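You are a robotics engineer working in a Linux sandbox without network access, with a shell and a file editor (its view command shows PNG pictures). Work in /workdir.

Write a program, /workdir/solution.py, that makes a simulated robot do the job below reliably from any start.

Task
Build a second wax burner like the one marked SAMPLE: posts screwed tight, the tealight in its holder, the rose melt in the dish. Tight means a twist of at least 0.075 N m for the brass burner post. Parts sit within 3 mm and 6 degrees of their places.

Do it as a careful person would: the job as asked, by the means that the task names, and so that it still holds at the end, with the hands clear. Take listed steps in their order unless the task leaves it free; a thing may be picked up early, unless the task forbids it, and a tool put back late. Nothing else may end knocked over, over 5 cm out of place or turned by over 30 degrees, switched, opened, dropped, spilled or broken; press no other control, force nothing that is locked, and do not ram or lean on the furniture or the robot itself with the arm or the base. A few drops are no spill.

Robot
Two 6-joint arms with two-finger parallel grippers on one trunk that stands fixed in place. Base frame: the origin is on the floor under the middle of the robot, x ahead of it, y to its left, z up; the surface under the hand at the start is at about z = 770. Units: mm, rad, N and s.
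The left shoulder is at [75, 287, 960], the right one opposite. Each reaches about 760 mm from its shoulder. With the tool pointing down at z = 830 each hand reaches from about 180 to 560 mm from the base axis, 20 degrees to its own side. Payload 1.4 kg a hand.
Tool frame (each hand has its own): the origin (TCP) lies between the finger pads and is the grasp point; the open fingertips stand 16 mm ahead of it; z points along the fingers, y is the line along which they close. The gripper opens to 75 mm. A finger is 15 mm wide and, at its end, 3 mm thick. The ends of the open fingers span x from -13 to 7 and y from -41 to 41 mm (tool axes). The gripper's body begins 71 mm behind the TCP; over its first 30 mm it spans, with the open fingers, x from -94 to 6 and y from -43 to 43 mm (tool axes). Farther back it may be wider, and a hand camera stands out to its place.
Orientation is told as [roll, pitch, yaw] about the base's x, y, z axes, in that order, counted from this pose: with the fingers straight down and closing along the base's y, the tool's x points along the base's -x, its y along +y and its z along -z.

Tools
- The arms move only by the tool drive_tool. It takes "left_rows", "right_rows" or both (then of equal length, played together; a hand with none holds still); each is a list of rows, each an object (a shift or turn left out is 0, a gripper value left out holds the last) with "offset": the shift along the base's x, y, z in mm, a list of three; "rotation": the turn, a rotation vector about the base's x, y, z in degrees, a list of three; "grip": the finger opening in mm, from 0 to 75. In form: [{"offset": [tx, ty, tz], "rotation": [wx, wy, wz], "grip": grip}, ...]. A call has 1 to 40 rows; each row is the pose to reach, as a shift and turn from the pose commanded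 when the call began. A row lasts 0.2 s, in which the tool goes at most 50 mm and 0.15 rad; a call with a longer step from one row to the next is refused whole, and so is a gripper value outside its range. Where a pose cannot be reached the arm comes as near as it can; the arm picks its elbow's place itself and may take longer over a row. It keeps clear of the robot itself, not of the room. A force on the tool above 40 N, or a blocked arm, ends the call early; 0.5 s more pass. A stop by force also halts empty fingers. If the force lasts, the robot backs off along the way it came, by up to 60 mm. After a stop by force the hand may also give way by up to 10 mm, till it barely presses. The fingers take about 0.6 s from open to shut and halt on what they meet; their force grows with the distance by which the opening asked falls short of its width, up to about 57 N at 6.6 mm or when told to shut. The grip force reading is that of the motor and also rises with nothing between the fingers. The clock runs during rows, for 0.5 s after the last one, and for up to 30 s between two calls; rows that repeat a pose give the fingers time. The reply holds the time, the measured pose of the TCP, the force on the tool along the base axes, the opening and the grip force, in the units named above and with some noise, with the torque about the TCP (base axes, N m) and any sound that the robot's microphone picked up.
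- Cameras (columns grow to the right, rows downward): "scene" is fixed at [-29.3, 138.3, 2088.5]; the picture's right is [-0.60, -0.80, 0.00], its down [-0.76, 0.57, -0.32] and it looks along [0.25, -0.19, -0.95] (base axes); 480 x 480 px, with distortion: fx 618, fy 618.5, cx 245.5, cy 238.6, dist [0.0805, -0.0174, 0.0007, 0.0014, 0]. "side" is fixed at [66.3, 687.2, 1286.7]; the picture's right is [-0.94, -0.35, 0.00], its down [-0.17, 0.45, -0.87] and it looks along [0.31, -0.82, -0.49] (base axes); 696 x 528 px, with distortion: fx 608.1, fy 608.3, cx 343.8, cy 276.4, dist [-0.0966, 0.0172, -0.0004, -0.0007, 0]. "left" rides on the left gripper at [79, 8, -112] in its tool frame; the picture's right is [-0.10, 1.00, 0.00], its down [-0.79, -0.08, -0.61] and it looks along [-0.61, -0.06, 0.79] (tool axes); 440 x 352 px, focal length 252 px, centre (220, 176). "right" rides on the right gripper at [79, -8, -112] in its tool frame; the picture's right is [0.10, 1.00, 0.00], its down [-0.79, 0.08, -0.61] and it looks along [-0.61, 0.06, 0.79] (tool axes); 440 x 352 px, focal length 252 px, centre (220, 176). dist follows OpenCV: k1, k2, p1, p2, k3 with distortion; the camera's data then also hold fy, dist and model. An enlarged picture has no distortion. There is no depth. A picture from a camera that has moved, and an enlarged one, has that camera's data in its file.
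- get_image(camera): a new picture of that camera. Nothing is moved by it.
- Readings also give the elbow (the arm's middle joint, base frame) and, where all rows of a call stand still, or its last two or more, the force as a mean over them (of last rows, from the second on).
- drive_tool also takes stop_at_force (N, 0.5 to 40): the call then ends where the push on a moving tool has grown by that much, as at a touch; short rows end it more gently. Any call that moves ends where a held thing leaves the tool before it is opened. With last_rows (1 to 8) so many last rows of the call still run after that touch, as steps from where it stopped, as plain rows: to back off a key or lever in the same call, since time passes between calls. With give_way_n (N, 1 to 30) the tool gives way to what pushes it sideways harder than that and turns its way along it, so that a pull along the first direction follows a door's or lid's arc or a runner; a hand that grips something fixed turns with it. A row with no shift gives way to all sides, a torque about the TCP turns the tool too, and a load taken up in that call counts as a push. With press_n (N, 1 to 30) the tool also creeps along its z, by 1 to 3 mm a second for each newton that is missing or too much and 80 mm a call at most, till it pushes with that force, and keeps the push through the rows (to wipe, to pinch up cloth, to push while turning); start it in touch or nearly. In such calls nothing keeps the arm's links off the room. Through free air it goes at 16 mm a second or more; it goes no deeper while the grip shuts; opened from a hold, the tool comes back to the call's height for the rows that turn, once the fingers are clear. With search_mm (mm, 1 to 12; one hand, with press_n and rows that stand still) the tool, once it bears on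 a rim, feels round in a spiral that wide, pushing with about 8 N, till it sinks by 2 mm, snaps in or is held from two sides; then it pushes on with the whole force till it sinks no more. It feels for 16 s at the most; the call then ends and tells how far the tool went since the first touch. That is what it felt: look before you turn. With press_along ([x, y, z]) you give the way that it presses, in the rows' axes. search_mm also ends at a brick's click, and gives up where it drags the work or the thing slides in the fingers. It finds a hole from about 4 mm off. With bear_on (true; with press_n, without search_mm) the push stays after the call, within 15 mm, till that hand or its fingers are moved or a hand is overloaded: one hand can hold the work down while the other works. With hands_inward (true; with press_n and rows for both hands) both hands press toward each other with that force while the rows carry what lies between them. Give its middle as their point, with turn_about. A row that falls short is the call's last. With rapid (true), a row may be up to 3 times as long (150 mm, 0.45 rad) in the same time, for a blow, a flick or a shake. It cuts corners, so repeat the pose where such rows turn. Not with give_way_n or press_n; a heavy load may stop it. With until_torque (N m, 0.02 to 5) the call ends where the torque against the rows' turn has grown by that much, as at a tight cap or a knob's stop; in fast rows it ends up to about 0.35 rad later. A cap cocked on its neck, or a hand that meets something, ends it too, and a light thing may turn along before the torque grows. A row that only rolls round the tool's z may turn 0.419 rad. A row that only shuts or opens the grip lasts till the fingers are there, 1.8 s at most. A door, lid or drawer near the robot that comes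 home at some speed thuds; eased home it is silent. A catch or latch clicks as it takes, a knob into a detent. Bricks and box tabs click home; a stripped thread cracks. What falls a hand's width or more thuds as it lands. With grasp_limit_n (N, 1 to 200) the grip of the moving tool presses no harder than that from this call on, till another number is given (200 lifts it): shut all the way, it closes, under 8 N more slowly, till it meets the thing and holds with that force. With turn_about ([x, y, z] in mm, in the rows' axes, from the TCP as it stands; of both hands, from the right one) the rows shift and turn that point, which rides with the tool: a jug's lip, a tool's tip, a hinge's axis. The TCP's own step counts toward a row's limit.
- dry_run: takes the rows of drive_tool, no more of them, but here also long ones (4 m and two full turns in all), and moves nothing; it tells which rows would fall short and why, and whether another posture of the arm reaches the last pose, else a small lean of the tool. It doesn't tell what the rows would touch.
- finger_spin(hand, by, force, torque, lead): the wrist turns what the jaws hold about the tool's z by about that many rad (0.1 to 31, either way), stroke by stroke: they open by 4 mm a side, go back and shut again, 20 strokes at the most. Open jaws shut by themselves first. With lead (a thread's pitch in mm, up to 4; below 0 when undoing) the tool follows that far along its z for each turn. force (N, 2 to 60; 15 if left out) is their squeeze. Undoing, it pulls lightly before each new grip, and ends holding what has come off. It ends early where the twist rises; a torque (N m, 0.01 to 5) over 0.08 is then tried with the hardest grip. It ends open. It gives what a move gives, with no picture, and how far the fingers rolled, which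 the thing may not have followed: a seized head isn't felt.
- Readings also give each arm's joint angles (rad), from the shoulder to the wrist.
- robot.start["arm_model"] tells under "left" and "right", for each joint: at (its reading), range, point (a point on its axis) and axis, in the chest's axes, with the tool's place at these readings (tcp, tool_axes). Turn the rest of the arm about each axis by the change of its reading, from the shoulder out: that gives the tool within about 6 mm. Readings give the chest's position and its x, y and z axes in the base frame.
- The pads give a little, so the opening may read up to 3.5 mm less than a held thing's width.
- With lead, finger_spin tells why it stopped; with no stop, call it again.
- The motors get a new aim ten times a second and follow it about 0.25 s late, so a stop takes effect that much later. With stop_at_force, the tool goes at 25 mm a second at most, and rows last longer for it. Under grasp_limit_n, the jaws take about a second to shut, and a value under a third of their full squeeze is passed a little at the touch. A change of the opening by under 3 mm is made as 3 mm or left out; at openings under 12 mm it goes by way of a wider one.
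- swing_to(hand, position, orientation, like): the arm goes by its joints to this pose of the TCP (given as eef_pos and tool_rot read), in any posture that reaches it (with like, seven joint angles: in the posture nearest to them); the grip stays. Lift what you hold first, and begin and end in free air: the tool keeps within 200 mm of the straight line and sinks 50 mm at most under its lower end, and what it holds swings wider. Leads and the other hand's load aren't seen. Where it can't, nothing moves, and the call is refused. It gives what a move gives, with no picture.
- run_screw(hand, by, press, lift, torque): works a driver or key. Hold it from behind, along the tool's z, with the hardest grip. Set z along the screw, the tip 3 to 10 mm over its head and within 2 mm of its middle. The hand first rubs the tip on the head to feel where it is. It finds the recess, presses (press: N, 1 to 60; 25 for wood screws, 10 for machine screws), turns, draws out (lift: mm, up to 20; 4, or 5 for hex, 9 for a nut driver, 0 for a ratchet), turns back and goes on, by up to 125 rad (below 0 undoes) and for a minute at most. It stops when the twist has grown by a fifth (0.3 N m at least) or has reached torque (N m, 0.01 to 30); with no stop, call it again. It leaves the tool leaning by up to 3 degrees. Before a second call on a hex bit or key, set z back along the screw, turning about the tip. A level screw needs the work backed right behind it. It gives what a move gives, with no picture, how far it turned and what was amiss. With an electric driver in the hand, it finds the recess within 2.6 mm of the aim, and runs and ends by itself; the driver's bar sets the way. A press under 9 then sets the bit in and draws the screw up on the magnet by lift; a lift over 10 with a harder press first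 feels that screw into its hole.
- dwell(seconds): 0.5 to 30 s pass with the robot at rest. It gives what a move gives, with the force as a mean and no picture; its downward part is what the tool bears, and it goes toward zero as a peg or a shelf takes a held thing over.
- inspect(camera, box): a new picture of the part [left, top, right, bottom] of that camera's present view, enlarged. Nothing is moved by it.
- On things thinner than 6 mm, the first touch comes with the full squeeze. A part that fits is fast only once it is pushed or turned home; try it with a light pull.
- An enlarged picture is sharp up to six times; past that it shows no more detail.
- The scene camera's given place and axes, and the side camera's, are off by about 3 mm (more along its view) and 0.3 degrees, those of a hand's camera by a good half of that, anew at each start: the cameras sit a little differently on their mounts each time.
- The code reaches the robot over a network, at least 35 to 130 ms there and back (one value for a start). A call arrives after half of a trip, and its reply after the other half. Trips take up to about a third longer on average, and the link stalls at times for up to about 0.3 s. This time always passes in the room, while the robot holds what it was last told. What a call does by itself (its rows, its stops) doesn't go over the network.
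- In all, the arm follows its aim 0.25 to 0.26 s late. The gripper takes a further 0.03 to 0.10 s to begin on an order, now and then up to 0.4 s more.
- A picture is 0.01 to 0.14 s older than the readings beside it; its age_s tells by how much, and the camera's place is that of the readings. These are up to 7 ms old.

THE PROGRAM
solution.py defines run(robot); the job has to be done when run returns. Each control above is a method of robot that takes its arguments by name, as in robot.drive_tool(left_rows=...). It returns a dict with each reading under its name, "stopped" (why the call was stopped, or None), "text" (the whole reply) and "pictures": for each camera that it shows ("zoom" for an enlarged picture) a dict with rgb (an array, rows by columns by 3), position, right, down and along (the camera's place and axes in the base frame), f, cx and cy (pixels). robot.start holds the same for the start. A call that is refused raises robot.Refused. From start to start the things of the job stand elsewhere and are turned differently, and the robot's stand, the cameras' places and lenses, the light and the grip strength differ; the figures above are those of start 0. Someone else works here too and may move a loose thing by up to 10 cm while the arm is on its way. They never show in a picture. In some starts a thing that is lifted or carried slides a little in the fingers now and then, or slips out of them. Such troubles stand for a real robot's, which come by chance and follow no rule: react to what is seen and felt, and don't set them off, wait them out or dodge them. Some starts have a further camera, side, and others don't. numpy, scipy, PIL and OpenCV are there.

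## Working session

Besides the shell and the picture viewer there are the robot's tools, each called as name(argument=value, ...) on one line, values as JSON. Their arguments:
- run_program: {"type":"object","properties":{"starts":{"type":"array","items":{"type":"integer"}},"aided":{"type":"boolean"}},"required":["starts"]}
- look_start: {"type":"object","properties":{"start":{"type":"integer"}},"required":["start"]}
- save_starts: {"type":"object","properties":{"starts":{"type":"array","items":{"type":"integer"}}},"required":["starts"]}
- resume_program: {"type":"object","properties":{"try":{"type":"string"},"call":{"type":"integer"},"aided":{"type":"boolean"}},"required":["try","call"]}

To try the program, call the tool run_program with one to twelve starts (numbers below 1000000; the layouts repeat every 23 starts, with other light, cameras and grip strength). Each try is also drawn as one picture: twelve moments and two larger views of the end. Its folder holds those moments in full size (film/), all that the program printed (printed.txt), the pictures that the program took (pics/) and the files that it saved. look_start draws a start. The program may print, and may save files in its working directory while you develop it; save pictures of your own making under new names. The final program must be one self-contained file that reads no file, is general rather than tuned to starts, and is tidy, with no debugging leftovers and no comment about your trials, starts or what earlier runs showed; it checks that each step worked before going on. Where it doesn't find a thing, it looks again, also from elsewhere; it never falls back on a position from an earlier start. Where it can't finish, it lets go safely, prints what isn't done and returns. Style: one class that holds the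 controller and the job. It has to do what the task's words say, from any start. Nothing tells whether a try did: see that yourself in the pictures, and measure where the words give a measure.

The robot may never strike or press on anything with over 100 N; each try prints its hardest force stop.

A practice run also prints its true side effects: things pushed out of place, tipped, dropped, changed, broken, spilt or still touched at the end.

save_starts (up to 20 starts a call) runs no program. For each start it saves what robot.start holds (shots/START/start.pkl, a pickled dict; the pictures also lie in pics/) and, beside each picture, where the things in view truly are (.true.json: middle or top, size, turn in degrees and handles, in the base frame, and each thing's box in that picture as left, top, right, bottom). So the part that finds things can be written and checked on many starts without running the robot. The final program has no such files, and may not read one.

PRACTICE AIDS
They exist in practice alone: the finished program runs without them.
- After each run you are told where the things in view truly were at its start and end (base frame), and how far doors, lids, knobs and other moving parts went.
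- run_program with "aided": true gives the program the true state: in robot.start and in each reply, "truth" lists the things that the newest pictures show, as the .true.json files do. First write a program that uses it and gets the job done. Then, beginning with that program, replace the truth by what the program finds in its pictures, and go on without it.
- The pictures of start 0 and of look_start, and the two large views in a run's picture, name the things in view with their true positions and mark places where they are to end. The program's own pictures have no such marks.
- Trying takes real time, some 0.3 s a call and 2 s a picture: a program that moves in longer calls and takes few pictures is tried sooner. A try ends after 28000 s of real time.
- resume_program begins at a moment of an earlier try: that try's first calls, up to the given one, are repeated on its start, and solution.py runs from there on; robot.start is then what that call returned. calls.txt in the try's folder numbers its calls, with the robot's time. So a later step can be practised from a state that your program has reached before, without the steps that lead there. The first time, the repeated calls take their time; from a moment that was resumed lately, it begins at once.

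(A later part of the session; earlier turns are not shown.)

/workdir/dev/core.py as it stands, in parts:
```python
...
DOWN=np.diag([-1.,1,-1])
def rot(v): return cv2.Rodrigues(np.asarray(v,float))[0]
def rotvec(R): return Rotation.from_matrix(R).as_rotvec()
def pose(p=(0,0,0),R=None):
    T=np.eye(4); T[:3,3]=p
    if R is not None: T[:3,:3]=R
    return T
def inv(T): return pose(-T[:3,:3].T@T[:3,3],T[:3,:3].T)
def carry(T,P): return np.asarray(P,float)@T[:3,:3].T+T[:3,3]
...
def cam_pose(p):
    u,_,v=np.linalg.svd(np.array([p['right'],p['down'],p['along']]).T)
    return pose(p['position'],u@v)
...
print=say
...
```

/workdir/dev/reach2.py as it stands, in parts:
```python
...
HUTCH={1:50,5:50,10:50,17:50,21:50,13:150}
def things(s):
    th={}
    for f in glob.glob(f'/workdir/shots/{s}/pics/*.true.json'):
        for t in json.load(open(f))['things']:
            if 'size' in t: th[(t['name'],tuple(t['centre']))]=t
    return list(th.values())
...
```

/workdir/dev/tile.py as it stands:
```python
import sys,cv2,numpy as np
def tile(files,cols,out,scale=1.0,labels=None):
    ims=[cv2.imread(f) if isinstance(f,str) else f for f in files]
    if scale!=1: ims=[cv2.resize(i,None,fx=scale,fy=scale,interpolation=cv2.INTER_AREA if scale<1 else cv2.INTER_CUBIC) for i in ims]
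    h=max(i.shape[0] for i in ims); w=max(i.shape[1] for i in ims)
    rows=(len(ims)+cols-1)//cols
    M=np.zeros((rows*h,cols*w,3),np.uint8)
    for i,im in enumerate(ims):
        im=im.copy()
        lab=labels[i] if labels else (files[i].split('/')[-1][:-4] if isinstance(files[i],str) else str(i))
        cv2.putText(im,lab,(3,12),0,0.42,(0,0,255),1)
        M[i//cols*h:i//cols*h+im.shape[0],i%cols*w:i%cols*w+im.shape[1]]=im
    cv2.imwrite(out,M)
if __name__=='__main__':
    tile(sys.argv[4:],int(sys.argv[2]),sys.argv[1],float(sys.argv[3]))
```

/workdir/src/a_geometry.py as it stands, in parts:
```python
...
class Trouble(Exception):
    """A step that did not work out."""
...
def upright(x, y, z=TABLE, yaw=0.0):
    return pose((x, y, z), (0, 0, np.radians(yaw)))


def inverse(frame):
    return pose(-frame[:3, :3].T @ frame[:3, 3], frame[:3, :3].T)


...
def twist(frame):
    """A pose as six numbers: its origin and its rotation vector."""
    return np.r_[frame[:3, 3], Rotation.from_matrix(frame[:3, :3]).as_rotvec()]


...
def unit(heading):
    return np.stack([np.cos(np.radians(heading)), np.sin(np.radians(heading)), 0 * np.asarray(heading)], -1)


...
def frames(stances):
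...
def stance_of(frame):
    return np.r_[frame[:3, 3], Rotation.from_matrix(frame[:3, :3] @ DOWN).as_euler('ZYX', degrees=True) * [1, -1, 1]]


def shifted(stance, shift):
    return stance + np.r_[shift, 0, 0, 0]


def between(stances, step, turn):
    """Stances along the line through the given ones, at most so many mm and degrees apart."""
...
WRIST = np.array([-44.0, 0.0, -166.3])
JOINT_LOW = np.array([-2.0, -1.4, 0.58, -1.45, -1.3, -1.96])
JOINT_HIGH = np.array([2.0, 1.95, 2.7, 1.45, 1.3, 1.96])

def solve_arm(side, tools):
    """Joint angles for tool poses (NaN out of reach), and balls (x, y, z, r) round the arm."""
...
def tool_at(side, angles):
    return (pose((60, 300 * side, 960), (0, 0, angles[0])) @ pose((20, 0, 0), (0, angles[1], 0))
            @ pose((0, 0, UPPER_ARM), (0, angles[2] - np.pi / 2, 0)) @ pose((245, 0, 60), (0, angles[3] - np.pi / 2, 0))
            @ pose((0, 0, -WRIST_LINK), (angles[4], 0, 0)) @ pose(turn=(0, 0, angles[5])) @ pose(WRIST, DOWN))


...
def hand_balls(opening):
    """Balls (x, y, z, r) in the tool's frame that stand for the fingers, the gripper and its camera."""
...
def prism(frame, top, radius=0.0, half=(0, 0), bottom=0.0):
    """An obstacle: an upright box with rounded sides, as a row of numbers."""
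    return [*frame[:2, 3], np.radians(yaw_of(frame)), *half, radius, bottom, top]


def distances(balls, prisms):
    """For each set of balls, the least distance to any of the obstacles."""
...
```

```bash
cd /workdir/src && cat > b_vision.py <<'E'

# ---------------------------------------------------------------- the parts

def shape(radius, height, rims=(), walls=(), lines=(), solids=()):
    """rims: (x, y, z, r); walls: (x, y, r, low, high); lines: two points; solids: (x, y, inner r, r, low, high)."""
    return Record(radius=radius, height=height, rims=list(rims), walls=list(walls), lines=list(lines),
                  solids=list(solids))


STUDS = 46 * unit(np.array([90, 210, 330]))[:, :2]
SHAPES = {
    'base': shape(64, 29, rims=[(0, 0, 19, 64), (0, 0, 1, 64), (0, 0, 20, 25.6)] + [(x, y, 29, 2.6) for x, y in STUDS],
                  walls=[(x, y, 3, 21, 28) for x, y in STUDS],
                  solids=[(0, 0, 26, 64, 1, 19)] + [(x, y, 0, 3, 20, 28.5) for x, y in STUDS]),
}


def outline(model, eye):
    """Points on a shape's edges as seen from eye, and the edges' directions there."""
    points, ways = [], []
    for x, y, z, radius in model.rims:
        angles = np.linspace(0, 360, max(14, int(2.2 * radius)), endpoint=False)
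        points.append([x, y, z] + radius * unit(angles))
        ways.append(unit(angles + 90))
    lines = list(model.lines)
    for (x, y, radius, low, high), side in product(model.walls, (1, -1)):
        away = max(np.hypot(eye[0] - x, eye[1] - y), radius)
        foot = [x, y, 0] + radius * unit(np.degrees(np.arctan2(eye[1] - y, eye[0] - x) + side * np.arccos(radius / away)))
        lines.append((foot + [0, 0, low], foot + [0, 0, high]))
    for one, other in np.array(lines, float):
        length = np.linalg.norm(other - one)
        points.append(np.linspace(one, other, int(np.clip(length / 2, 4, 60))))
        ways.append(np.tile((other - one) / length, (len(points[-1]), 1)))
    return np.vstack(points), np.vstack(ways)


def hidden(points, eye, solids):
    """Which points lie behind one of the solids."""
    result = np.zeros(len(points), bool)
    ray = eye - points
    for x, y, inner, outer, low, high in solids:
        rise = np.where(np.abs(ray[:, 2]) < 1e-6, 1e-6, ray[:, 2])
        ends = np.sort((np.array([[low + 0.15], [high - 0.15]]) - points[:, 2]) / rise, 0).clip(0, 1)
        start, way = points[:, :2] - [x, y], ray[:, :2]
        nearest = np.clip(-np.sum(start * way, 1) / np.sum(way * way, 1), *ends)
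        spans = np.linalg.norm(start + np.vstack([ends, nearest])[..., None] * way, axis=2)
        result |= (ends[1] > ends[0]) & (spans[2] < outer - 0.15) & (spans[:2].max(0) > inner + 0.15)
    return result


# ---------------------------------------------------------------- pictures

def project(view, points):
    """Array coordinates (column, row) of points given in the base frame."""
    local = carry(view.inward, points)
    return view.centre + view.focal * local[..., :2] / np.maximum(local[..., 2:], 1.0)


def sample(image, pixels):
    """An image's values at these array coordinates; zero outside."""
    flat = pixels.reshape(-1, pixels.shape[-2], 2).astype(np.float32)
    return cv2.remap(image, flat, None, cv2.INTER_LINEAR).reshape(pixels.shape[:-1] + image.shape[2:])


def make_view(picture, camera, tool, opening):
    """A picture with its camera's pose, and with the pixels that the fingers leave free."""
    colours = cv2.GaussianBlur(picture['rgb'].astype(np.float32) / 255, (0, 0), 0.7)
    view = Record(colours=colours, lab=cv2.cvtColor(colours, cv2.COLOR_RGB2LAB), camera=camera, inward=inverse(camera),
                  focal=picture['f'], centre=np.array([picture['cx'], picture['cy']]) - 0.5,
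                  free=np.zeros(colours.shape[:2], np.float32))
    view.free[2:-2, 2:-2] = 1
    pieces = [[(x, side * (opening / 2 + out), z + 1.5) for z, back, thick in pair for x in (8, back - 2)
               for out in (-1.5, thick + 2)] for side in (1, -1) for pair in zip(WEB, WEB[1:])]
    for piece in pieces + [list(product((8, -94), (-50, 50), (-62, -90)))]:
        cv2.fillConvexPoly(view.free, cv2.convexHull(project(view, carry(tool, piece)).astype(np.int32)), 0)
    return view


def visible_edges(view, model, frame, others):
    """The edge points of a shape that the view shows: in its frame, in the picture, and their normals there."""
    eye = view.camera[:3, 3]
    points, ways = outline(model, carry(inverse(frame), eye))
    world = carry(frame, points)
    pixels = project(view, world)
    shown = sample(view.free, pixels) > 0.99
    for other, place in [(model, frame), *others]:
        shown &= ~hidden(carry(inverse(place), world), carry(inverse(place), eye), other.solids)
    along = project(view, carry(frame, points + 0.1 * ways)) - pixels
    normals = along[:, ::-1] * [1, -1] / np.linalg.norm(along, axis=1, keepdims=True)
    return points[shown], pixels[shown], normals[shown]


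def edge_profile(view, pixels, normals, offsets, blur):
    """How sharply the colour changes across each edge point, at these offsets along its normal."""
    spots = pixels[:, None] + normals[:, None] * offsets[:, None]
    along = normals[:, None, ::-1] * [blur, -blur]
    change = sum(side * sample(view.lab, spots + side * blur * normals[:, None] + step * along)
                 for side in (1, -1) for step in (-1.5, 0, 1.5))
    return np.linalg.norm(change, axis=2) / 3


def pixels_per_mm(view, frame):
    return view.focal / max(carry(view.inward, frame[:3, 3])[2], 50)


def edge_score(view, model, frame, others=(), slack=0.5):
    """How well the picture's edges bear out a shape at this pose, from 0 to 1."""
    _, pixels, normals = visible_edges(view, model, frame, others)
    if len(pixels) < 6:
        return 0.0
    slack *= pixels_per_mm(view, frame)
    strength = edge_profile(view, pixels, normals, np.linspace(-slack, slack, 3), max(0.8, slack)).max(1)
    return float(np.mean(strength / (strength + 8)))


def fit(view, model, guess, spread, others=(), reach=3.0):
    """Moves a shape from its guessed pose onto the picture's edges.

    spread: how far the guess may be off along and about its own axes (mm, degrees).
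    """
    stiffness = np.diag(1 / np.r_[spread[:3], np.radians(spread[3:])] ** 2)
    frame, scale = guess, pixels_per_mm(view, guess)
    least = max(1.5, 0.6 * scale)
    for width in np.geomspace(max(reach * scale, least), least, 7):
        points, pixels, normals = visible_edges(view, model, frame, others)
        if len(points) < 10:
            return Record(pose=guess, match=0.0, count=0)
        offsets = np.linspace(-width, width, 25)
        profile = edge_profile(view, pixels, normals, offsets, max(0.7, width / 8))
        middle = profile[:, 1:-1]
        merit = (middle >= profile[:, :-2]) * (middle > profile[:, 2:]) * middle / (middle + 8)
        best = np.argmax(merit * np.exp(-0.7 * (offsets[1:-1] / width) ** 2), 1)
        before, peak, after = (profile[np.arange(len(best)), best + i] for i in range(3))
        shift = offsets[best + 1] + width / 24 * ((before - after) / np.minimum(before - 2 * peak + after, -1e-6)).clip(-1, 1)
        trust = np.clip(peak / 7, 0, 1) ** 2 * (merit.max(1) > 0)
        found = pixels + normals * shift[:, None]
        for noise in np.maximum(width / np.array([2, 3, 5, 7]), least / 5):
            nudged = [frame] + [frame @ pose(step[:3], step[3:]) for step in 1e-4 * np.eye(6)]
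            misses = np.array([np.sum((project(view, carry(one, points)) - found) * normals, 1) for one in nudged])
            slopes, miss = (misses[1:] - misses[0]) / 1e-4, misses[0]
            weighed = slopes * trust / (noise ** 2 + miss ** 2) / 4
            step = np.linalg.solve(weighed @ slopes.T + stiffness, -weighed @ miss - stiffness @ twist(inverse(guess) @ frame))
            frame = frame @ pose(step[:3], step[3:])
    return Record(pose=frame, match=float(np.mean(trust * (np.abs(miss) < 0.45 * least))), count=len(points))

E
cat > c_motion.py <<'E'

class BurnerBuilder:
    """The controller and the job."""

    def __init__(self, robot):
        self.robot = robot
        self.readings = dict(robot.start)
        self.parts = {}
        self.furniture = [prism(upright(0, 0), TABLE + 130, half=(2000, 2000)),
                          prism(upright(1020, 0), 2000, half=(500, 2000))]
        self.arms = []
        for name, side in SIDES.items():
            arm = Record(name=name, side=side, errors=np.zeros(15), opening=75.0, load=None, hold=None)
            arm.sent = self.read_pose(arm)
            arm.mount = inverse(arm.sent) @ self.camera_of(robot.start['pictures'][name])
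            self.arms.append(arm)

    # ------------------------------------------------------------ readings and motion

    @staticmethod
    def camera_of(picture):
        left, _, right = np.linalg.svd(np.array([picture['right'], picture['down'], picture['along']]).T)
        return pose(picture['position'], left @ right)

    def read_pose(self, arm):
        turn = Rotation.from_euler('xyz', self.readings[arm.name + '_tool_rot']).as_matrix()
        return pose(self.readings[arm.name + '_eef_pos'], turn @ DOWN)

    @staticmethod
    def read_angles(arm, read):
        angles = solve_arm(arm.side, read[None])[0][0]
        if np.isnan(angles).any():
            raise Trouble(f'the {arm.name} arm is at the end of its reach')
        return angles

    def true_pose(self, arm, read):
        """Where the tool is when it reads so: the joints' and the shoulder's errors are added."""
        return pose(arm.errors[6:9]) @ tool_at(arm.side, self.read_angles(arm, read) + arm.errors[:6])

    def pose_to_send(self, arm, true):
        return tool_at(arm.side, self.read_angles(arm, pose(-arm.errors[6:9]) @ true) - arm.errors[:6])

    def tool(self, arm):
        return self.true_pose(arm, self.read_pose(arm))

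    def stance(self, arm):
        return stance_of(self.tool(arm))

    def drive(self, arm, rows, **options):
        reply = self.robot.drive_tool(**{arm.name + '_rows': rows}, **options)
        self.readings.update(reply)
        return reply['stopped']

    def move(self, arm, stances, step=30.0, turn=6.5, in_touch=False, **options):
        """Goes through these stances; returns why it was stopped, or None.

        In free air the rows start from the measured pose, which takes out the arm's lag.
        In touch they go on from the last aim, so that the pressure stays known.
        """
        if not in_touch:
            arm.sent = self.read_pose(arm)
        path = between([stance_of(self.true_pose(arm, arm.sent)), *stances], step, turn)
        aims = [self.pose_to_send(arm, frame) for frame in frames(path)]
        for first in range(0, len(aims), 40):
            rows = [{'offset': (aim[:3, 3] - arm.sent[:3, 3]).tolist(),
                     'rotation': Rotation.from_matrix(aim[:3, :3] @ arm.sent[:3, :3].T).as_rotvec(degrees=True).tolist()}
                    for aim in aims[first:first + 40]]
            stopped = self.drive(arm, rows, **options)
            if stopped:
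                arm.sent = self.read_pose(arm)
                return stopped
            arm.sent = aims[first + len(rows) - 1]
        return None

    def go(self, arm, stances, **options):
        stopped = self.move(arm, stances, **options)
        if stopped:
            raise Trouble(f'the {arm.name} arm was stopped: {stopped}')

    def settle(self, arm, goal, within=0.5, step=8.0):
        """Goes to a nearby stance and corrects until the readings agree with it."""
        for _ in range(6):
            self.go(arm, [goal], step=step, turn=3)
            miss = self.stance(arm) - goal
            if np.linalg.norm(miss[:3]) < within and np.linalg.norm(miss[3:]) < 2 * within:
                break

    def set_grip(self, arm, opening, force=200):
        self.drive(arm, [{'grip': opening}], grasp_limit_n=force)
        arm.opening = self.readings[arm.name + '_opening']

    # ------------------------------------------------------------ keeping clear

    def obstacles(self, skip=()):
        return self.furniture + [self.bulk(part) for part in self.parts.values()
                                 if part.pose is not None and not any(part is other for other in skip)]

    @staticmethod
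    def bulk(part):
        model = SHAPES[part.kind]
        top = part.pose[2, 3] + model.height
        if part.kind == 'block':
            return prism(part.pose, top, half=(85, 30))
        return prism(part.pose, top, model.radius)

    def clearance(self, arm, stances, opening, skip=(), load=None):
        """How far the arm, and a load given as (kind, pose in the tool), stay from all things; below 0: not possible."""
        stances = np.asarray(stances, float)
        tools = frames(stances.reshape(-1, 6))
        angles, links = solve_arm(arm.side, pose(-arm.errors[6:9]) @ tools)
        read = angles - arm.errors[:6]
        able = np.all((read > JOINT_LOW) & (read < JOINT_HIGH), 1) & (angles[:, 2] > JOINT_LOW[2])
        balls = hand_balls(opening)
        if load:
            model = SHAPES[load[0]]
            skin = [model.radius * unit(angle) + [0, 0, z] for angle in range(0, 360, int(np.clip(700 / model.radius, 10, 90)))
                    for z in np.linspace(0, model.height, 2 + int(model.height) // 30)]
            balls = np.vstack([balls, np.c_[carry(load[1], skin), np.zeros(len(skin))]])
        tools = tools[able]
        hand = np.tile(balls, (len(tools), 1, 1))
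        hand[..., :3] = balls[:, :3] @ tools[:, :3, :3].transpose(0, 2, 1) + tools[:, None, :3, 3]
        result = np.full(len(able), -99.0)
        result[able] = distances(np.concatenate([hand, links[able]], 1), self.obstacles(skip))
        return result.reshape(stances.shape[:-1])

    def route(self, arm, start, goal, opening, load=None, skip=()):
        """The shortest way between two stances, by way of at most two raised or drawn-back ones; None if there is none."""
        def room(stances):
            return self.clearance(arm, stances, opening, skip, load)

        def length(one, other):
            return np.linalg.norm((other - one) * [1, 1, 1.5, 1, 1, 1])

        def stations(end):
            inward = np.array([60, 300 * arm.side, end[2]]) - end[:3]
            ways = [np.array([-1, 0, 0]), inward / np.linalg.norm(inward)]
            spots = np.unique([shifted(end, way * back + [0, 0, rise]) for way in ways for back in (0, 50, 110, 180, 250)
                               for rise in (0, 12, 35, 70, 115, 160)], axis=0)
            return spots[room(spots) >= need - 0.01]

        def is_free(one, other):
            key = (*one, *other)
            if key not in known:
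                path = between([one, other], 9, 4)
                wanted = np.minimum(14, np.minimum(
                    ends[0] - 1 + 0.2 * np.linalg.norm(path - start, axis=1),
                    ends[1] - 1 + 0.2 * np.linalg.norm(path - goal, axis=1)))
                known[key] = np.all(room(path) >= np.minimum(wanted, margin))
            return known[key]

        ends = room([start, goal])
        if ends[1] < 0:
            return None
        for margin in (14, 4):
            known, need = {}, min(margin, *ends)
            pairs = sorted(product(stations(start), stations(goal)),
                           key=lambda pair: length(start, pair[0]) + length(*pair) + length(pair[1], goal))
            for one, other in pairs:
                if is_free(start, one) and is_free(other, goal) and is_free(one, other):
                    return [one, other, goal]
        return None

    def travel(self, arm, goal):
        """Takes a hand to a stance by a free way, with the other one out of the way."""
        for other in self.arms:
            if other is not arm:
                self.park(other)
        self.follow(arm, goal)

    def follow(self, arm, goal):
        load = arm.load and (arm.load.kind, arm.hold)
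        way = self.route(arm, self.stance(arm), goal, arm.opening, load, [arm.load])
        if way is None:
            raise Trouble(f'the {arm.name} arm has no free way')
        self.go(arm, way, step=20 if arm.load else 30)

    def park(self, arm):
        rest = np.array([240, 400 * arm.side, 990, 0, 0, 0.0])
        if np.linalg.norm(self.stance(arm) - rest) > 50:
            self.follow(arm, rest)

    # ------------------------------------------------------------ looking

    def snap(self, arm, point=None, radius=0.0):
        """A view from a hand's camera: the whole picture, or one enlarged round a point."""
        if point is None:
            picture = self.robot.get_image(camera=arm.name)['pictures'][arm.name]
        else:
            whole = self.robot.start['pictures'][arm.name]
            size = np.array(whole['rgb'].shape[1::-1])
            local = carry(inverse(self.tool(arm) @ arm.mount), point)
            depth = max(local[2], 30)
            half = size * np.clip(radius * whole['f'] / depth * np.linalg.norm(local) / depth / size[1], 1 / 10, 1 / 2)
            middle = np.clip([whole['cx'], whole['cy']] + whole['f'] * local[:2] / depth, half, size - half)
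            box = np.r_[middle - half, middle + half].round().astype(int).tolist()
            picture = self.robot.inspect(camera=arm.name, box=box)['pictures']['zoom']
        read = self.camera_of(picture) @ inverse(arm.mount)
        tool = self.true_pose(arm, read)
        view = make_view(picture, tool @ arm.mount @ pose(arm.errors[9:12], arm.errors[12:]), tool, arm.opening)
        view.tool, view.angles = tool, self.read_angles(arm, read)
        return view

    @staticmethod
    def aimed(arm, point, distance, heading, tilt, bank=0.0):
        """The stance from which a hand's camera sees a point at that distance, clear of the fingers."""
        stance = np.array([0, 0, 0, heading, tilt, bank], float)
        sight = arm.mount[:3, 3] + distance * np.array([-np.sin(0.33), 0, np.cos(0.33)])
        return shifted(stance, point - carry(frames(stance), sight))

    def varied_views(self, arm, point, count):
        """Stances that see a point with the joints set as differently as possible, in a short round."""
        stances = np.array([self.aimed(arm, point, *choice) for choice in product(
            (210, 260, 320, 380), range(-120, 121, 15), range(-15, 50, 10), (-20, 0, 20))])
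        stances = stances[(self.clearance(arm, stances, 75) > 22) & (stances[:, 0] > 230)]
        angles = solve_arm(arm.side, frames(stances))[0] * [2, 1.5, 1, 1, 1, 0.7]
        chosen = [np.argmin(np.linalg.norm(angles - np.median(angles, 0), axis=1))]
        while len(chosen) < count:
            chosen.append(np.argmax(np.linalg.norm(angles[:, None] - angles[chosen], axis=2).min(1)))
        tour = [chosen.pop(0)]
        while chosen:
            tour.append(chosen.pop(np.argmin(np.linalg.norm(stances[chosen] - stances[tour[-1]], axis=1))))
        return stances[tour]

E
cd /workdir; cat > dev/mk <<'E'
#!/bin/bash
# mk [hook]: builds solution.py from src, with an optional development hook appended
cd /workdir; cat src/[a-z]_*.py > dev/main.py
if [ -n "$1" ]; then cat dev/main.py dev/hook.py $([ "$1" != hook ] && echo dev/$1.py) > solution.py; else cp dev/main.py solution.py; fi
python3 -m py_compile solution.py && wc -l solution.py
E
chmod +x dev/mk
cat > dev/hook.py <<'E'

import builtins, pickle, os, sys, traceback
sys.path.append('/workdir/dev')
np.set_printoptions(precision=2, suppress=True, linewidth=170)
def say(*a):
    with open('log.txt', 'a') as f: builtins.print(*a, file=f)
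START = int(os.getcwd().split('start')[-1]) if 'start' in os.getcwd() else int(os.environ.get('START', 0))
class Spy:
    """keeps every picture with the truth beside it"""
    def __init__(s, robot): s.robot = robot; s.start = robot.start; s.shots = []; s.tag = ''; s.job = None; s.calls = 0; s.truth = robot.start.get('truth')
    def __getattr__(s, name):
        f = getattr(s.robot, name)
        if name == 'Refused': return f
        def call(**k):
            r = f(**k); s.calls += 1
            if name in ('get_image', 'inspect'):
                arm = [a for a in s.job.arms if a.name == k['camera']]; s.truth = r.get('truth')
                s.shots.append(dict(call=s.calls, cam=k['camera'], tag=s.tag, pic=list(r['pictures'].values())[0], truth=r.get('truth'),
                    arm=arm and Record(**{**vars(arm[0]), 'load': arm[0].load and arm[0].load.kind}), parts={n: Record(**vars(p)) for n, p in s.job.parts.items()}))
            return r
        return call
    def save(s): pickle.dump(s.shots, open('shots.pkl', 'wb'))
E
cat > dev/collect.py <<'E'
from reach2 import things, HUTCH
def run(robot):
    spy=Spy(robot); j=spy.job=BurnerBuilder(spy); th=things(START%23)
    P=np.array([t for t in th if 'base' in t['name']][0]['centre'],float)
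    for arm in j.arms:
        spy.tag='survey'
        for y,hd,tilt,x in ((60,0,0,330),(60,0,30,380),(290,0,30,380),(290,0,0,330)):
            j.travel(arm,np.array([x,y*arm.side,960,hd,tilt,0.])); j.snap(arm)
        spy.tag='cal'
        for s in j.varied_views(arm,P,14):
            j.travel(arm,s); j.snap(arm,P,100); say(arm.name,s,j.stance(arm)-s)
    spy.save()
E
cat > dev/mock.py <<'E'
"""kinematic stand-in for the robot, to catch crashes offline"""
import sys,os,pickle,numpy as np,runpy,time
from scipy.spatial.transform import Rotation as Ro
from core import *
class Robot:
    class Refused(Exception): pass
    def __init__(s,n):
        s.start=pickle.load(open(f'/workdir/shots/{n%23}/start.pkl','rb')); s.r={k:v for k,v in s.start.items() if k!='pictures'}
        s.T={h:read_pose(s.r,h) for h in('left','right')}; s.M={h:inv(s.T[h])@cam_pose(s.start['pictures'][h]) for h in s.T}; s.t=0;s.n=0
    def drive_tool(s,left_rows=None,right_rows=None,**k):
        h='left' if left_rows else 'right'; rows=left_rows or right_rows; A=s.T[h]; last=A; assert len(rows)<=40
        for w in rows:
            B=pose(A[:3,3]+w.get('offset',[0,0,0]),rot(np.radians(w.get('rotation',[0,0,0])))@A[:3,:3])
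            assert np.linalg.norm(B[:3,3]-last[:3,3])<=50 and np.linalg.norm(rotvec(B[:3,:3]@last[:3,:3].T))<=.15; last=B
            if 'grip' in w: s.r[h+'_opening']=w['grip']
        s.T[h]=last; s.t+=.2*len(rows)+.6; s.n+=1
        s.r[h+'_eef_pos']=last[:3,3]; s.r[h+'_tool_rot']=Ro.from_matrix(last[:3,:3]@DOWN).as_euler('xyz'); s.r['stopped']=None; s.r['clock']=s.t
        return dict(s.r)
    def get_image(s,camera):
        p=dict(s.start['pictures'][camera]); C=s.T[camera]@s.M[camera]; p.update(position=C[:3,3],right=C[:3,0],down=C[:3,1],along=C[:3,2]); return dict(pictures={camera:p})
    def inspect(s,camera,box):
        assert min(box)>=0 and box[2]<=440 and box[3]<=352
        return dict(pictures={'zoom':s.get_image(camera)['pictures'][camera]})
if __name__=='__main__':
    os.makedirs('/tmp/mock',exist_ok=True); os.chdir('/tmp/mock')
    for n in map(int,sys.argv[1:]):
        os.environ['START']=str(n); open('log.txt','w'); r=Robot(n); t=time.time(); runpy.run_path('/workdir/solution.py')['run'](r); sys.stdout.write(f'{n} robot {r.t:.0f}s calls {r.n} cpu {time.time()-t:.1f}\n')
E
dev/mk collect && python3 dev/mock.py 22 14 13 17; cat /tmp/mock/log.txt | cut -c1-70
```

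```text
578 solution.pyTraceback (most recent call last):
  File "/workdir/dev/mock.py", line 27, in <module>
    os.environ['START']=str(n); open('log.txt','w'); r=Robot(n); t=time.time(); runpy.run_path('/workdir/solution.py')['run'](r); sys.stdout.write(f'{n} robot {r.t:.0f}s calls {r.n} cpu {time.time()-t:.1f}\n')
                                                                                ~~~~~~~~~~~~~~~~~~~~~~~~~~~~~~~~~~~~~~~~~~~~~^^^
  File "/workdir/solution.py", line 574, in run
    j.travel(arm,np.array([x,y*arm.side,960,hd,tilt,0.])); j.snap(arm)
    ~~~~~~~~^^^^^^^^^^^^^^^^^^^^^^^^^^^^^^^^^^^^^^^^^^^^^
  File "/workdir/solution.py", line 488, in travel
    self.park(other)
    ~~~~~~~~~^^^^^^^
  File "/workdir/solution.py", line 501, in park
    self.follow(arm, rest)
    ~~~~~~~~~~~^^^^^^^^^^^
  File "/workdir/solution.py", line 495, in follow
    raise Trouble(f'the {arm.name} arm has no free way')
<run_path>.Trouble: the right arm has no free way
```

```bash
cd /workdir; python3 - <<'E'
import re
p='src/a_geometry.py'; s=open(p).read()
s=s.replace("""JOINT_LOW = np.array([-2.0, -1.4, 0.58, -1.45, -1.3, -1.96])
JOINT_HIGH = np.array([2.0, 1.95, 2.7, 1.45, 1.3, 1.96])""","""JOINT_LOW = np.array([-2.0, -1.5, 0.52, -1.52, -1.4, -2.03])
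JOINT_HIGH = np.array([2.0, 2.0, 2.8, 1.52, 1.4, 2.03])""")
open(p,'w').write(s)
p='src/c_motion.py'; s=open(p).read()
s=s.replace("""        able = np.all((read > JOINT_LOW) & (read < JOINT_HIGH), 1) & (angles[:, 2] > JOINT_LOW[2])
""","""        play = 150 * np.c_[read - JOINT_LOW, JOINT_HIGH - read, angles[:, 2] - JOINT_LOW[2]].min(1)
        able = play > -15
""")
s=s.replace("result[able] = distances(np.concatenate([hand, links[able]], 1), self.obstacles(skip))","result[able] = np.minimum(play[able], distances(np.concatenate([hand, links[able]], 1), self.obstacles(skip)))")
s=s.replace("rest = np.array([240, 400 * arm.side, 990, 0, 0, 0.0])","rest = np.array([270, 400 * arm.side, 980, 0, 15, 0.0])")
open(p,'w').write(s)
E
dev/mk collect && python3 dev/mock.py 22 14 13 17; cat /tmp/mock/log.txt | cut -c1-70
```

```text
579 solution.py
22 robot 108s calls 38 cpu 2.3
14 robot 77s calls 38 cpu 1.3
13 robot 83s calls 38 cpu 1.2
17 robot 85s calls 37 cpu 1.3
left [407.12  43.6  977.94  30.    25.   -20.  ] [ 0. -0. -0.  0. -0. 
left [422.14  39.2  989.38   0.    25.     0.  ] [-0.  0.  0.  0. -0. 
left [402.43  36.36 973.73 -30.    25.    20.  ] [-0. -0. -0. -0. -0. 
left [405.58  79.54 973.73 -45.    25.    20.  ] [-0.  0. -0. -0. -0. 
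left [419.8  120.43 973.73 -60.    25.    20.  ] [ 0.  0. -0.  0. -0. 
left [444.11 156.26 973.73 -75.    25.    20.  ] [-0.  0. -0.  0. -0. 
left [422.07 166.23 950.59 -15.    35.   -20.  ] [ 0.  0.  0. -0.  0. 
left [395.93 124.36 950.59   0.    35.   -20.  ] [-0.  0. -0. -0. -0. 
left [381.51  77.15 950.59  15.    35.   -20.  ] [ 0.  0.  0. -0. -0. 
left [411.98  85.32 977.94  15.    25.   -20.  ] [ 0.  0. -0. -0. -0. 
left [379.8   27.83 950.59  30.    35.   -20.  ] [-0.  0.  0. -0. -0. 
left [396.56  -6.97 960.93  15.    35.     0.  ] [-0.  0.  0.  0.  0. 
left [390.92 -20.26 950.59  45.    35.   -20.  ] [-0.  0.  0. -0. -0. 
left [414.1  -63.84 950.59  60.    35.   -20.  ] [-0.  0.  0.  0.  0. 
right [394.47   8.35 959.9   15.    35.     0.  ] [-0. -0.  0.  0. -0.
right [383.59  16.69 950.15 -15.    35.    20.  ] [ 0. -0.  0. -0. -0.
right [413.97   8.55 977.24 -15.    25.    20.  ] [ 0. -0.  0.  0. -0.
right [409.52  49.69 977.24 -30.    25.    20.  ] [-0. -0.  0.  0. -0.
right [382.29  65.42 950.15 -30.    35.    20.  ] [-0. -0.  0.  0.  0.
right [390.64  54.55 959.9    0.    35.     0.  ] [ 0. -0.  0.  0.  0.
right [406.26  14.53 971.94  45.    25.   -20.  ] [-0.  0. -0.  0. -0.
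right [419.92 -26.26 971.94  60.    25.   -20.  ] [ 0. -0.  0.  0. -0.
right [410.12 -35.28 959.9   30.    35.     0.  ] [-0.  0.  0.  0.  0.
right [397.46 -30.04 950.15   0.    35.    20.  ] [-0.  0.  0.  0.  0.
right [443.67 -62.13 971.94  75.    25.   -20.  ] [-0. -0.  0. -0. -0.
right [415.88  90.59 977.24 -45.    25.    20.  ] [-0. -0.  0. -0. -0.
right [415.88  90.59 977.24 -45.    25.    20.  ] [-0. -0.  0.  0. -0.
right [393.64 112.82 950.15 -45.    35.    20.  ] [-0. -0.  0.  0. -0.
```

run_program(starts=[101,102,105,106,115,120], aided=true)

```text
start 101: the program ran to its end; ended at 107 s after 74 calls; force stops 0; side effects: none; picture: runs/014_start101/film.png
truly, at the start (base frame, mm): slate burner base middle [421.0, -89.0, 784.0], turned -97.0 degrees; tealight holder middle [458.0, -203.0, 777.0], turned 98.0 degrees; tealight middle [564.0, -109.0, 778.0], turned -16.0 degrees; wooden burner ring middle [437.0, -359.0, 776.0], turned -42.0 degrees; melting dish middle [452.0, 56.0, 782.0], turned 31.0 degrees; wax rose melt middle [300.0, 66.0, 787.0], turned -120.0 degrees; brass burner post middle [555.0, 108.0, 824.0], turned -82.0 degrees; brass burner post middle [563.0, 54.0, 824.0], turned -82.0 degrees; brass burner post middle [571.0, -1.0, 824.0], turned -82.0 degrees; post block middle [563.0, 54.0, 781.0], turned -82.0 degrees; small candle box middle [618.0, 180.0, 1147.0], turned -85.0 degrees; small candle box middle [628.0, 90.0, 1147.0], turned -95.0 degrees; small candle box middle [628.0, 270.0, 1147.0], turned -90.0 degrees; small candle box middle [618.0, -10.0, 1147.0], turned -92.0 degrees
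truly, at the end (base frame, mm): slate burner base middle [421.0, -89.0, 784.0], turned -97.0 degrees; tealight holder middle [458.0, -203.0, 777.0], turned 98.0 degrees; tealight middle [564.0, -109.0, 778.0], turned -16.0 degrees; wooden burner ring middle [437.0, -359.0, 776.0], turned -42.0 degrees; melting dish middle [452.0, 56.0, 782.0], turned 31.0 degrees; wax rose melt middle [300.0, 66.0, 787.0], turned -120.0 degrees; brass burner post middle [555.0, 108.0, 824.0], turned -82.0 degrees; brass burner post middle [563.0, 54.0, 824.0], turned -82.0 degrees; brass burner post middle [571.0, -1.0, 824.0], turned -82.0 degrees; post block middle [563.0, 54.0, 781.0], turned -82.0 degrees; small candle box middle [618.0, -10.0, 1147.0], turned -92.0 degrees; small candle box middle [628.0, 90.0, 1147.0], turned -95.0 degrees; sample wax burner middle [632.0, -280.0, 846.0], turned -90.0 degrees; small candle box middle [618.0, 180.0, 1147.0], turned -85.0 degrees; small candle box middle [628.0, 270.0, 1147.0], turned -90.0 degrees
truly, parts that move: top hutch drawer slides from 0 (shut) to 368 (open) mm: 0 at the start, 0 to 0 on the way, 0 at the end

start 102: the program ran to its end; ended at 109 s after 74 calls; force stops 0; side effects: none; picture: runs/014_start102/film.png
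truly, at the start (base frame, mm): slate burner base middle [421.0, -37.0, 784.0], turned -100.0 degrees; tealight holder middle [501.0, 97.0, 777.0], turned 66.0 degrees; tealight middle [391.0, -188.0, 778.0], turned -8.0 degrees; wooden burner ring middle [517.0, -235.0, 776.0], turned -86.0 degrees; melting dish middle [409.0, 98.0, 782.0], turned -87.0 degrees; wax rose melt middle [393.0, 225.0, 787.0], turned 138.0 degrees; brass burner post middle [662.0, 182.0, 824.0], turned -116.0 degrees; brass burner post middle [638.0, 133.0, 824.0], turned -116.0 degrees; brass burner post middle [614.0, 83.0, 824.0], turned -116.0 degrees; post block middle [638.0, 133.0, 781.0], turned -116.0 degrees; small candle box middle [668.0, 230.0, 1147.0], turned -85.0 degrees; small candle box middle [678.0, 140.0, 1147.0], turned -95.0 degrees; small candle box middle [668.0, 40.0, 1147.0], turned -92.0 degrees; sample wax burner middle [682.0, -230.0, 846.0], turned -90.0 degrees; small candle box middle [678.0, 320.0, 1147.0], turned -90.0 degrees
truly, at the end (base frame, mm): slate burner base middle [421.0, -37.0, 784.0], turned -100.0 degrees; tealight holder middle [501.0, 97.0, 777.0], turned 66.0 degrees; tealight middle [391.0, -188.0, 778.0], turned -8.0 degrees; wooden burner ring middle [517.0, -235.0, 776.0], turned -86.0 degrees; melting dish middle [409.0, 98.0, 782.0], turned -87.0 degrees; wax rose melt middle [393.0, 225.0, 787.0], turned 138.0 degrees; brass burner post middle [662.0, 182.0, 824.0], turned -116.0 degrees; brass burner post middle [638.0, 133.0, 824.0], turned -116.0 degrees; brass burner post middle [614.0, 83.0, 824.0], turned -116.0 degrees; small candle box middle [668.0, 40.0, 1147.0], turned -92.0 degrees; sample wax burner middle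 [682.0, -230.0, 846.0], turned -90.0 degrees; small candle box middle [678.0, 140.0, 1147.0], turned -95.0 degrees; post block middle [638.0, 133.0, 781.0], turned -116.0 degrees
truly, parts that move: top hutch drawer slides from 0 (shut) to 368 (open) mm: 0 at the start, 0 to 0 on the way, 0 at the end

start 105: the program ran to its end; ended at 89 s after 74 calls; force stops 0; side effects: none; picture: runs/014_start105/film.png
truly, at the start (base frame, mm): slate burner base middle [547.0, 29.0, 784.0], turned -146.0 degrees; tealight holder middle [699.0, 18.0, 777.0], turned -93.0 degrees; tealight middle [470.0, -273.0, 778.0], turned -127.0 degrees; wooden burner ring middle [581.0, -214.0, 776.0], turned -4.0 degrees; melting dish middle [463.0, -151.0, 782.0], turned -1.0 degrees; wax rose melt middle [649.0, 271.0, 787.0], turned 84.0 degrees; brass burner post middle [524.0, 281.0, 824.0], turned -95.0 degrees; brass burner post middle [519.0, 226.0, 824.0], turned -95.0 degrees; brass burner post middle [515.0, 171.0, 824.0], turned -95.0 degrees; measuring jug middle [565.0, -532.0, 830.0], turned 70.0 degrees; post block middle [519.0, 226.0, 781.0], turned -95.0 degrees
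truly, at the end (base frame, mm): slate burner base middle [547.0, 29.0, 784.0], turned -146.0 degrees; tealight holder middle [699.0, 18.0, 777.0], turned -93.0 degrees; tealight middle [470.0, -273.0, 778.0], turned -127.0 degrees; wooden burner ring middle [581.0, -214.0, 776.0], turned -4.0 degrees; melting dish middle [463.0, -151.0, 782.0], turned -1.0 degrees; wax rose melt middle [649.0, 271.0, 787.0], turned 84.0 degrees; brass burner post middle [524.0, 281.0, 824.0], turned -95.0 degrees; brass burner post middle [519.0, 226.0, 824.0], turned -95.0 degrees; brass burner post middle [515.0, 171.0, 824.0], turned -95.0 degrees; post block middle [519.0, 226.0, 781.0], turned -95.0 degrees
truly, parts that move: top hutch drawer slides from 0 (shut) to 368 (open) mm: 0 at the start, 0 to 0 on the way, 0 at the end

start 106: the program ran to its end; ended at 80 s after 74 calls; force stops 0; side effects: none; picture: runs/014_start106/film.png
truly, at the start (base frame, mm): slate burner base middle [587.0, -173.0, 784.0], turned -94.0 degrees; tealight holder middle [438.0, -73.0, 777.0], turned 176.0 degrees; tealight middle [398.0, -218.0, 778.0], turned -78.0 degrees; wooden burner ring middle [439.0, -342.0, 776.0], turned -111.0 degrees; melting dish middle [319.0, 2.0, 782.0], turned -72.0 degrees; wax rose melt middle [402.0, 156.0, 787.0], turned -159.0 degrees; brass burner post middle [487.0, 155.0, 824.0], turned -92.0 degrees; brass burner post middle [485.0, 100.0, 824.0], turned -92.0 degrees; brass burner post middle [483.0, 45.0, 824.0], turned -92.0 degrees; small candle box middle [618.0, -60.0, 1147.0], turned -92.0 degrees; small candle box middle [628.0, 40.0, 1147.0], turned -95.0 degrees; post block middle [485.0, 100.0,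 781.0], turned -92.0 degrees; small candle box middle [628.0, 220.0, 1147.0], turned -90.0 degrees; sample wax burner middle [632.0, -330.0, 846.0], turned -90.0 degrees
truly, at the end (base frame, mm): slate burner base middle [587.0, -173.0, 784.0], turned -94.0 degrees; tealight holder middle [438.0, -73.0, 777.0], turned 176.0 degrees; tealight middle [398.0, -218.0, 778.0], turned -78.0 degrees; wooden burner ring middle [439.0, -342.0, 776.0], turned -111.0 degrees; melting dish middle [319.0, 2.0, 782.0], turned -72.0 degrees; wax rose melt middle [402.0, 156.0, 787.0], turned -159.0 degrees; brass burner post middle [487.0, 155.0, 824.0], turned -92.0 degrees; brass burner post middle [485.0, 100.0, 824.0], turned -92.0 degrees; brass burner post middle [483.0, 45.0, 824.0], turned -92.0 degrees; post block middle [485.0, 100.0, 781.0], turned -92.0 degrees; small candle box middle [618.0, -60.0, 1147.0], turned -92.0 degrees; small candle box middle [628.0, 40.0, 1147.0], turned -95.0 degrees; small candle box middle [618.0, 130.0, 1147.0], turned -85.0 degrees; sample wax burner middle [632.0, -330.0, 846.0], turned -90.0 degrees; small candle box middle [628.0, 220.0, 1147.0], turned -90.0 degrees
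truly, parts that move: top hutch drawer slides from 0 (shut) to 368 (open) mm: 0 at the start, 0 to 0 on the way, 0 at the end

start 115: the program ran to its end; ended at 114 s after 74 calls; force stops 0; side effects: none; picture: runs/014_start115/film.png
truly, at the start (base frame, mm): slate burner base middle [434.0, -13.0, 784.0], turned -1.0 degrees; tealight holder middle [306.0, -213.0, 777.0], turned 171.0 degrees; tealight middle [335.0, -394.0, 778.0], turned 141.0 degrees; wooden burner ring middle [435.0, -230.0, 776.0], turned -97.0 degrees; melting dish middle [304.0, 49.0, 782.0], turned -73.0 degrees; wax rose melt middle [361.0, 286.0, 787.0], turned -61.0 degrees; brass burner post middle [574.0, 99.0, 824.0], turned -99.0 degrees; brass burner post middle [565.0, 45.0, 824.0], turned -99.0 degrees; brass burner post middle [557.0, -9.0, 824.0], turned -99.0 degrees; sample wax burner middle [632.0, -230.0, 846.0], turned -90.0 degrees; small candle box middle [628.0, 320.0, 1147.0], turned -90.0 degrees; post block middle [565.0, 45.0, 781.0], turned -99.0 degrees; small candle box middle [618.0, 40.0, 1147.0], turned -92.0 degrees; small candle box middle [618.0, 230.0, 1147.0], turned -85.0 degrees; six-petal silicone mould middle [628.0, -400.0, 1119.0], turned 90.0 degrees; top hutch drawer middle [427.0, -300.0, 604.0], slid to 0.0 (shut 0.0, open 368.0)
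truly, at the end (base frame, mm): slate burner base middle [434.0, -13.0, 784.0], turned -1.0 degrees; tealight holder middle [306.0, -213.0, 777.0], turned 171.0 degrees; tealight middle [335.0, -394.0, 778.0], turned 141.0 degrees; wooden burner ring middle [435.0, -230.0, 776.0], turned -97.0 degrees; melting dish middle [304.0, 49.0, 782.0], turned -73.0 degrees; wax rose melt middle [361.0, 286.0, 787.0], turned -61.0 degrees; brass burner post middle [574.0, 99.0, 824.0], turned -99.0 degrees; brass burner post middle [565.0, 45.0, 824.0], turned -99.0 degrees; brass burner post middle [557.0, -9.0, 824.0], turned -99.0 degrees; sample wax burner middle [632.0, -230.0, 846.0], turned -90.0 degrees; post block middle [565.0, 45.0, 781.0], turned -99.0 degrees; top hutch drawer middle [427.0, -300.0, 604.0], slid to 0.0 (shut 0.0, open 368.0); small candle box middle [628.0, 320.0, 1147.0], turned -90.0 degrees; small candle box middle [618.0, 40.0, 1147.0], turned -92.0 degrees; six-petal silicone mould middle [628.0, -400.0, 1119.0], turned 90.0 degrees; small candle box middle [618.0, 230.0, 1147.0], turned -85.0 degrees
truly, parts that move: top hutch drawer slides from 0 (shut) to 368 (open) mm: 0 at the start, 0 to 0 on the way, 0 at the end

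start 120: the program ran to its end; ended at 111 s after 73 calls; force stops 0; side effects: none; picture: runs/014_start120/film.png
truly, at the start (base frame, mm): slate burner base middle [448.0, 0.0, 784.0], turned 91.0 degrees; tealight holder middle [517.0, -399.0, 777.0], turned 27.0 degrees; tealight middle [538.0, -142.0, 778.0], turned 43.0 degrees; wooden burner ring middle [411.0, -234.0, 776.0], turned -76.0 degrees; melting dish middle [579.0, 120.0, 782.0], turned -54.0 degrees; wax rose melt middle [699.0, 149.0, 787.0], turned 44.0 degrees; brass burner post middle [440.0, 264.0, 824.0], turned -99.0 degrees; brass burner post middle [432.0, 210.0, 824.0], turned -99.0 degrees; brass burner post middle [423.0, 156.0, 824.0], turned -99.0 degrees; post block middle [432.0, 210.0, 781.0], turned -99.0 degrees; measuring jug middle [465.0, -582.0, 830.0], turned 70.0 degrees; small candle box middle [668.0, 230.0, 1147.0], turned -85.0 degrees; small candle box middle [678.0, 140.0, 1147.0], turned -95.0 degrees; small candle box middle [678.0, 320.0, 1147.0], turned -90.0 degrees; six-petal silicone mould middle [678.0, -400.0, 1119.0], turned 90.0 degrees; small candle box middle [668.0, 40.0, 1147.0], turned -92.0 degrees
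truly, at the end (base frame, mm): slate burner base middle [448.0, 0.0, 784.0], turned 91.0 degrees; tealight holder middle [517.0, -399.0, 777.0], turned 27.0 degrees; tealight middle [538.0, -142.0, 778.0], turned 43.0 degrees; wooden burner ring middle [411.0, -234.0, 776.0], turned -76.0 degrees; melting dish middle [579.0, 120.0, 782.0], turned -54.0 degrees; wax rose melt middle [699.0, 149.0, 787.0], turned 44.0 degrees; brass burner post middle [440.0, 264.0, 824.0], turned -99.0 degrees; brass burner post middle [432.0, 210.0, 824.0], turned -99.0 degrees; brass burner post middle [423.0, 156.0, 824.0], turned -99.0 degrees; small candle box middle [668.0, 40.0, 1147.0], turned -92.0 degrees; post block middle [432.0, 210.0, 781.0], turned -99.0 degrees; small candle box middle [678.0, 140.0, 1147.0], turned -95.0 degrees; sample wax burner middle [682.0, -230.0, 846.0], turned -90.0 degrees; small candle box middle [668.0, 230.0, 1147.0], turned -85.0 degrees; small candle box middle [678.0, 320.0, 1147.0], turned -90.0 degrees
truly, parts that move: top hutch drawer slides from 0 (shut) to 368 (open) mm: 0 at the start, 0 to 0 on the way, 0 at the end
```

```bash
cd /workdir; cat > dev/data.py <<'E'
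import pickle,glob,sys,os,numpy as np,cv2
sys.path.append('/workdir/dev')
from tile import tile
np.set_printoptions(precision=2,suppress=True,linewidth=170)
def shots(run): return pickle.load(open(f'/workdir/runs/{run}/shots.pkl','rb'))
def bgr(e): return e['pic']['rgb'][:,:,::-1].copy()
def show(ims,cols=4,scale=1.,labels=None): tile(ims,cols,'/workdir/dev/t.png',scale,labels)
E
python3 - <<'E'
import sys; sys.path.append('dev')
from data import *
ims=[]
for r,idx in (('014_start101',(0,1,19,20)),('014_start105',(0,1,18,21)),('014_start106',(2,19,8,26))):
    L=shots(r); ims+=[bgr(L[i]) for i in idx]
show(ims,4,.9)
print(L[8]['pic']['f'],L[8]['pic']['cx'],L[8]['pic']['cy'],L[8]['pic']['rgb'].shape,L[8]['pic'].keys())
E
dev/lg runs/014_start101 | head -14
```

```text
598.4 199.8 378.2 (352, 440, 3) dict_keys(['position', 'right', 'down', 'along', 'f', 'cx', 'cy', 'age_s', 'rgb'])
left [326.51 -44.33 946.44 -30. 25. 0. ] [ 1.89 1.83 0.46 0.21 -0.19 -0.23]
left [316.83 -97.57 946.44 0. 25. 0. ] [-0.13 0.47 -0.54 -0. -0.08 -0.4 ]
left [ 291.91 -74.88 1000.24 30. 15. -20. ] [-1.51 -3.32 -1.34 -0.38 0.18 0.81]
left [245.62 -50.87 961.23 -15. 35. 0. ] [ 1.08 1.07 0.07 0.91 -0.34 -0.69]
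left [248.62 -12.23 951.37 0. 35. -20. ] [-0.22 -0.67 0.43 -0.52 0.7 0.29]
left [ 233.33 -108.7 951.37 30. 35. -20. ] [ 0.17 2.1 0.73 -0.09 -0.34 -0.23]
left [ 363.22 -35.53 1023.63 60. -15. -20. ] [-0.42 -1.67 -3.33 0.22 0.39 0.63]
left [ 368.68 29.86 1000.24 -30. 15. -20. ] [ 0.62 -0.56 1.56 -0.02 -0.39 -0.4 ]
left [393.48 -19.37 962.06 -75. 15. 0. ] [ 0.32 2.27 3.24 0.29 0.3 -0.11]
left [ 377.92 -16.71 957.86 -120. 5. 20. ] [-0.52 -0.99 -3.86 -0.03 -0.19 -0.23]
left [ 346.95 -70.35 961.42 -120. -15. 20. ] [ 0.15 0.45 2.88 -0.09 -0.01 0.28]
left [295.52 20.47 973.45 -75. 25. 20. ] [-0.32 -1.37 -1.35 -0.52 -0.31 0.11]
left [310.1 63.68 951.37 -30. 35. -20. ] [ 0.1 0.22 -0.77 -0.08 -0.57 0.4 ]
left [ 409.68 77.14 973.45 -120. 25. 20. ] [-0.68 0.86 1.95 0.14 0.61 -0.29]
```

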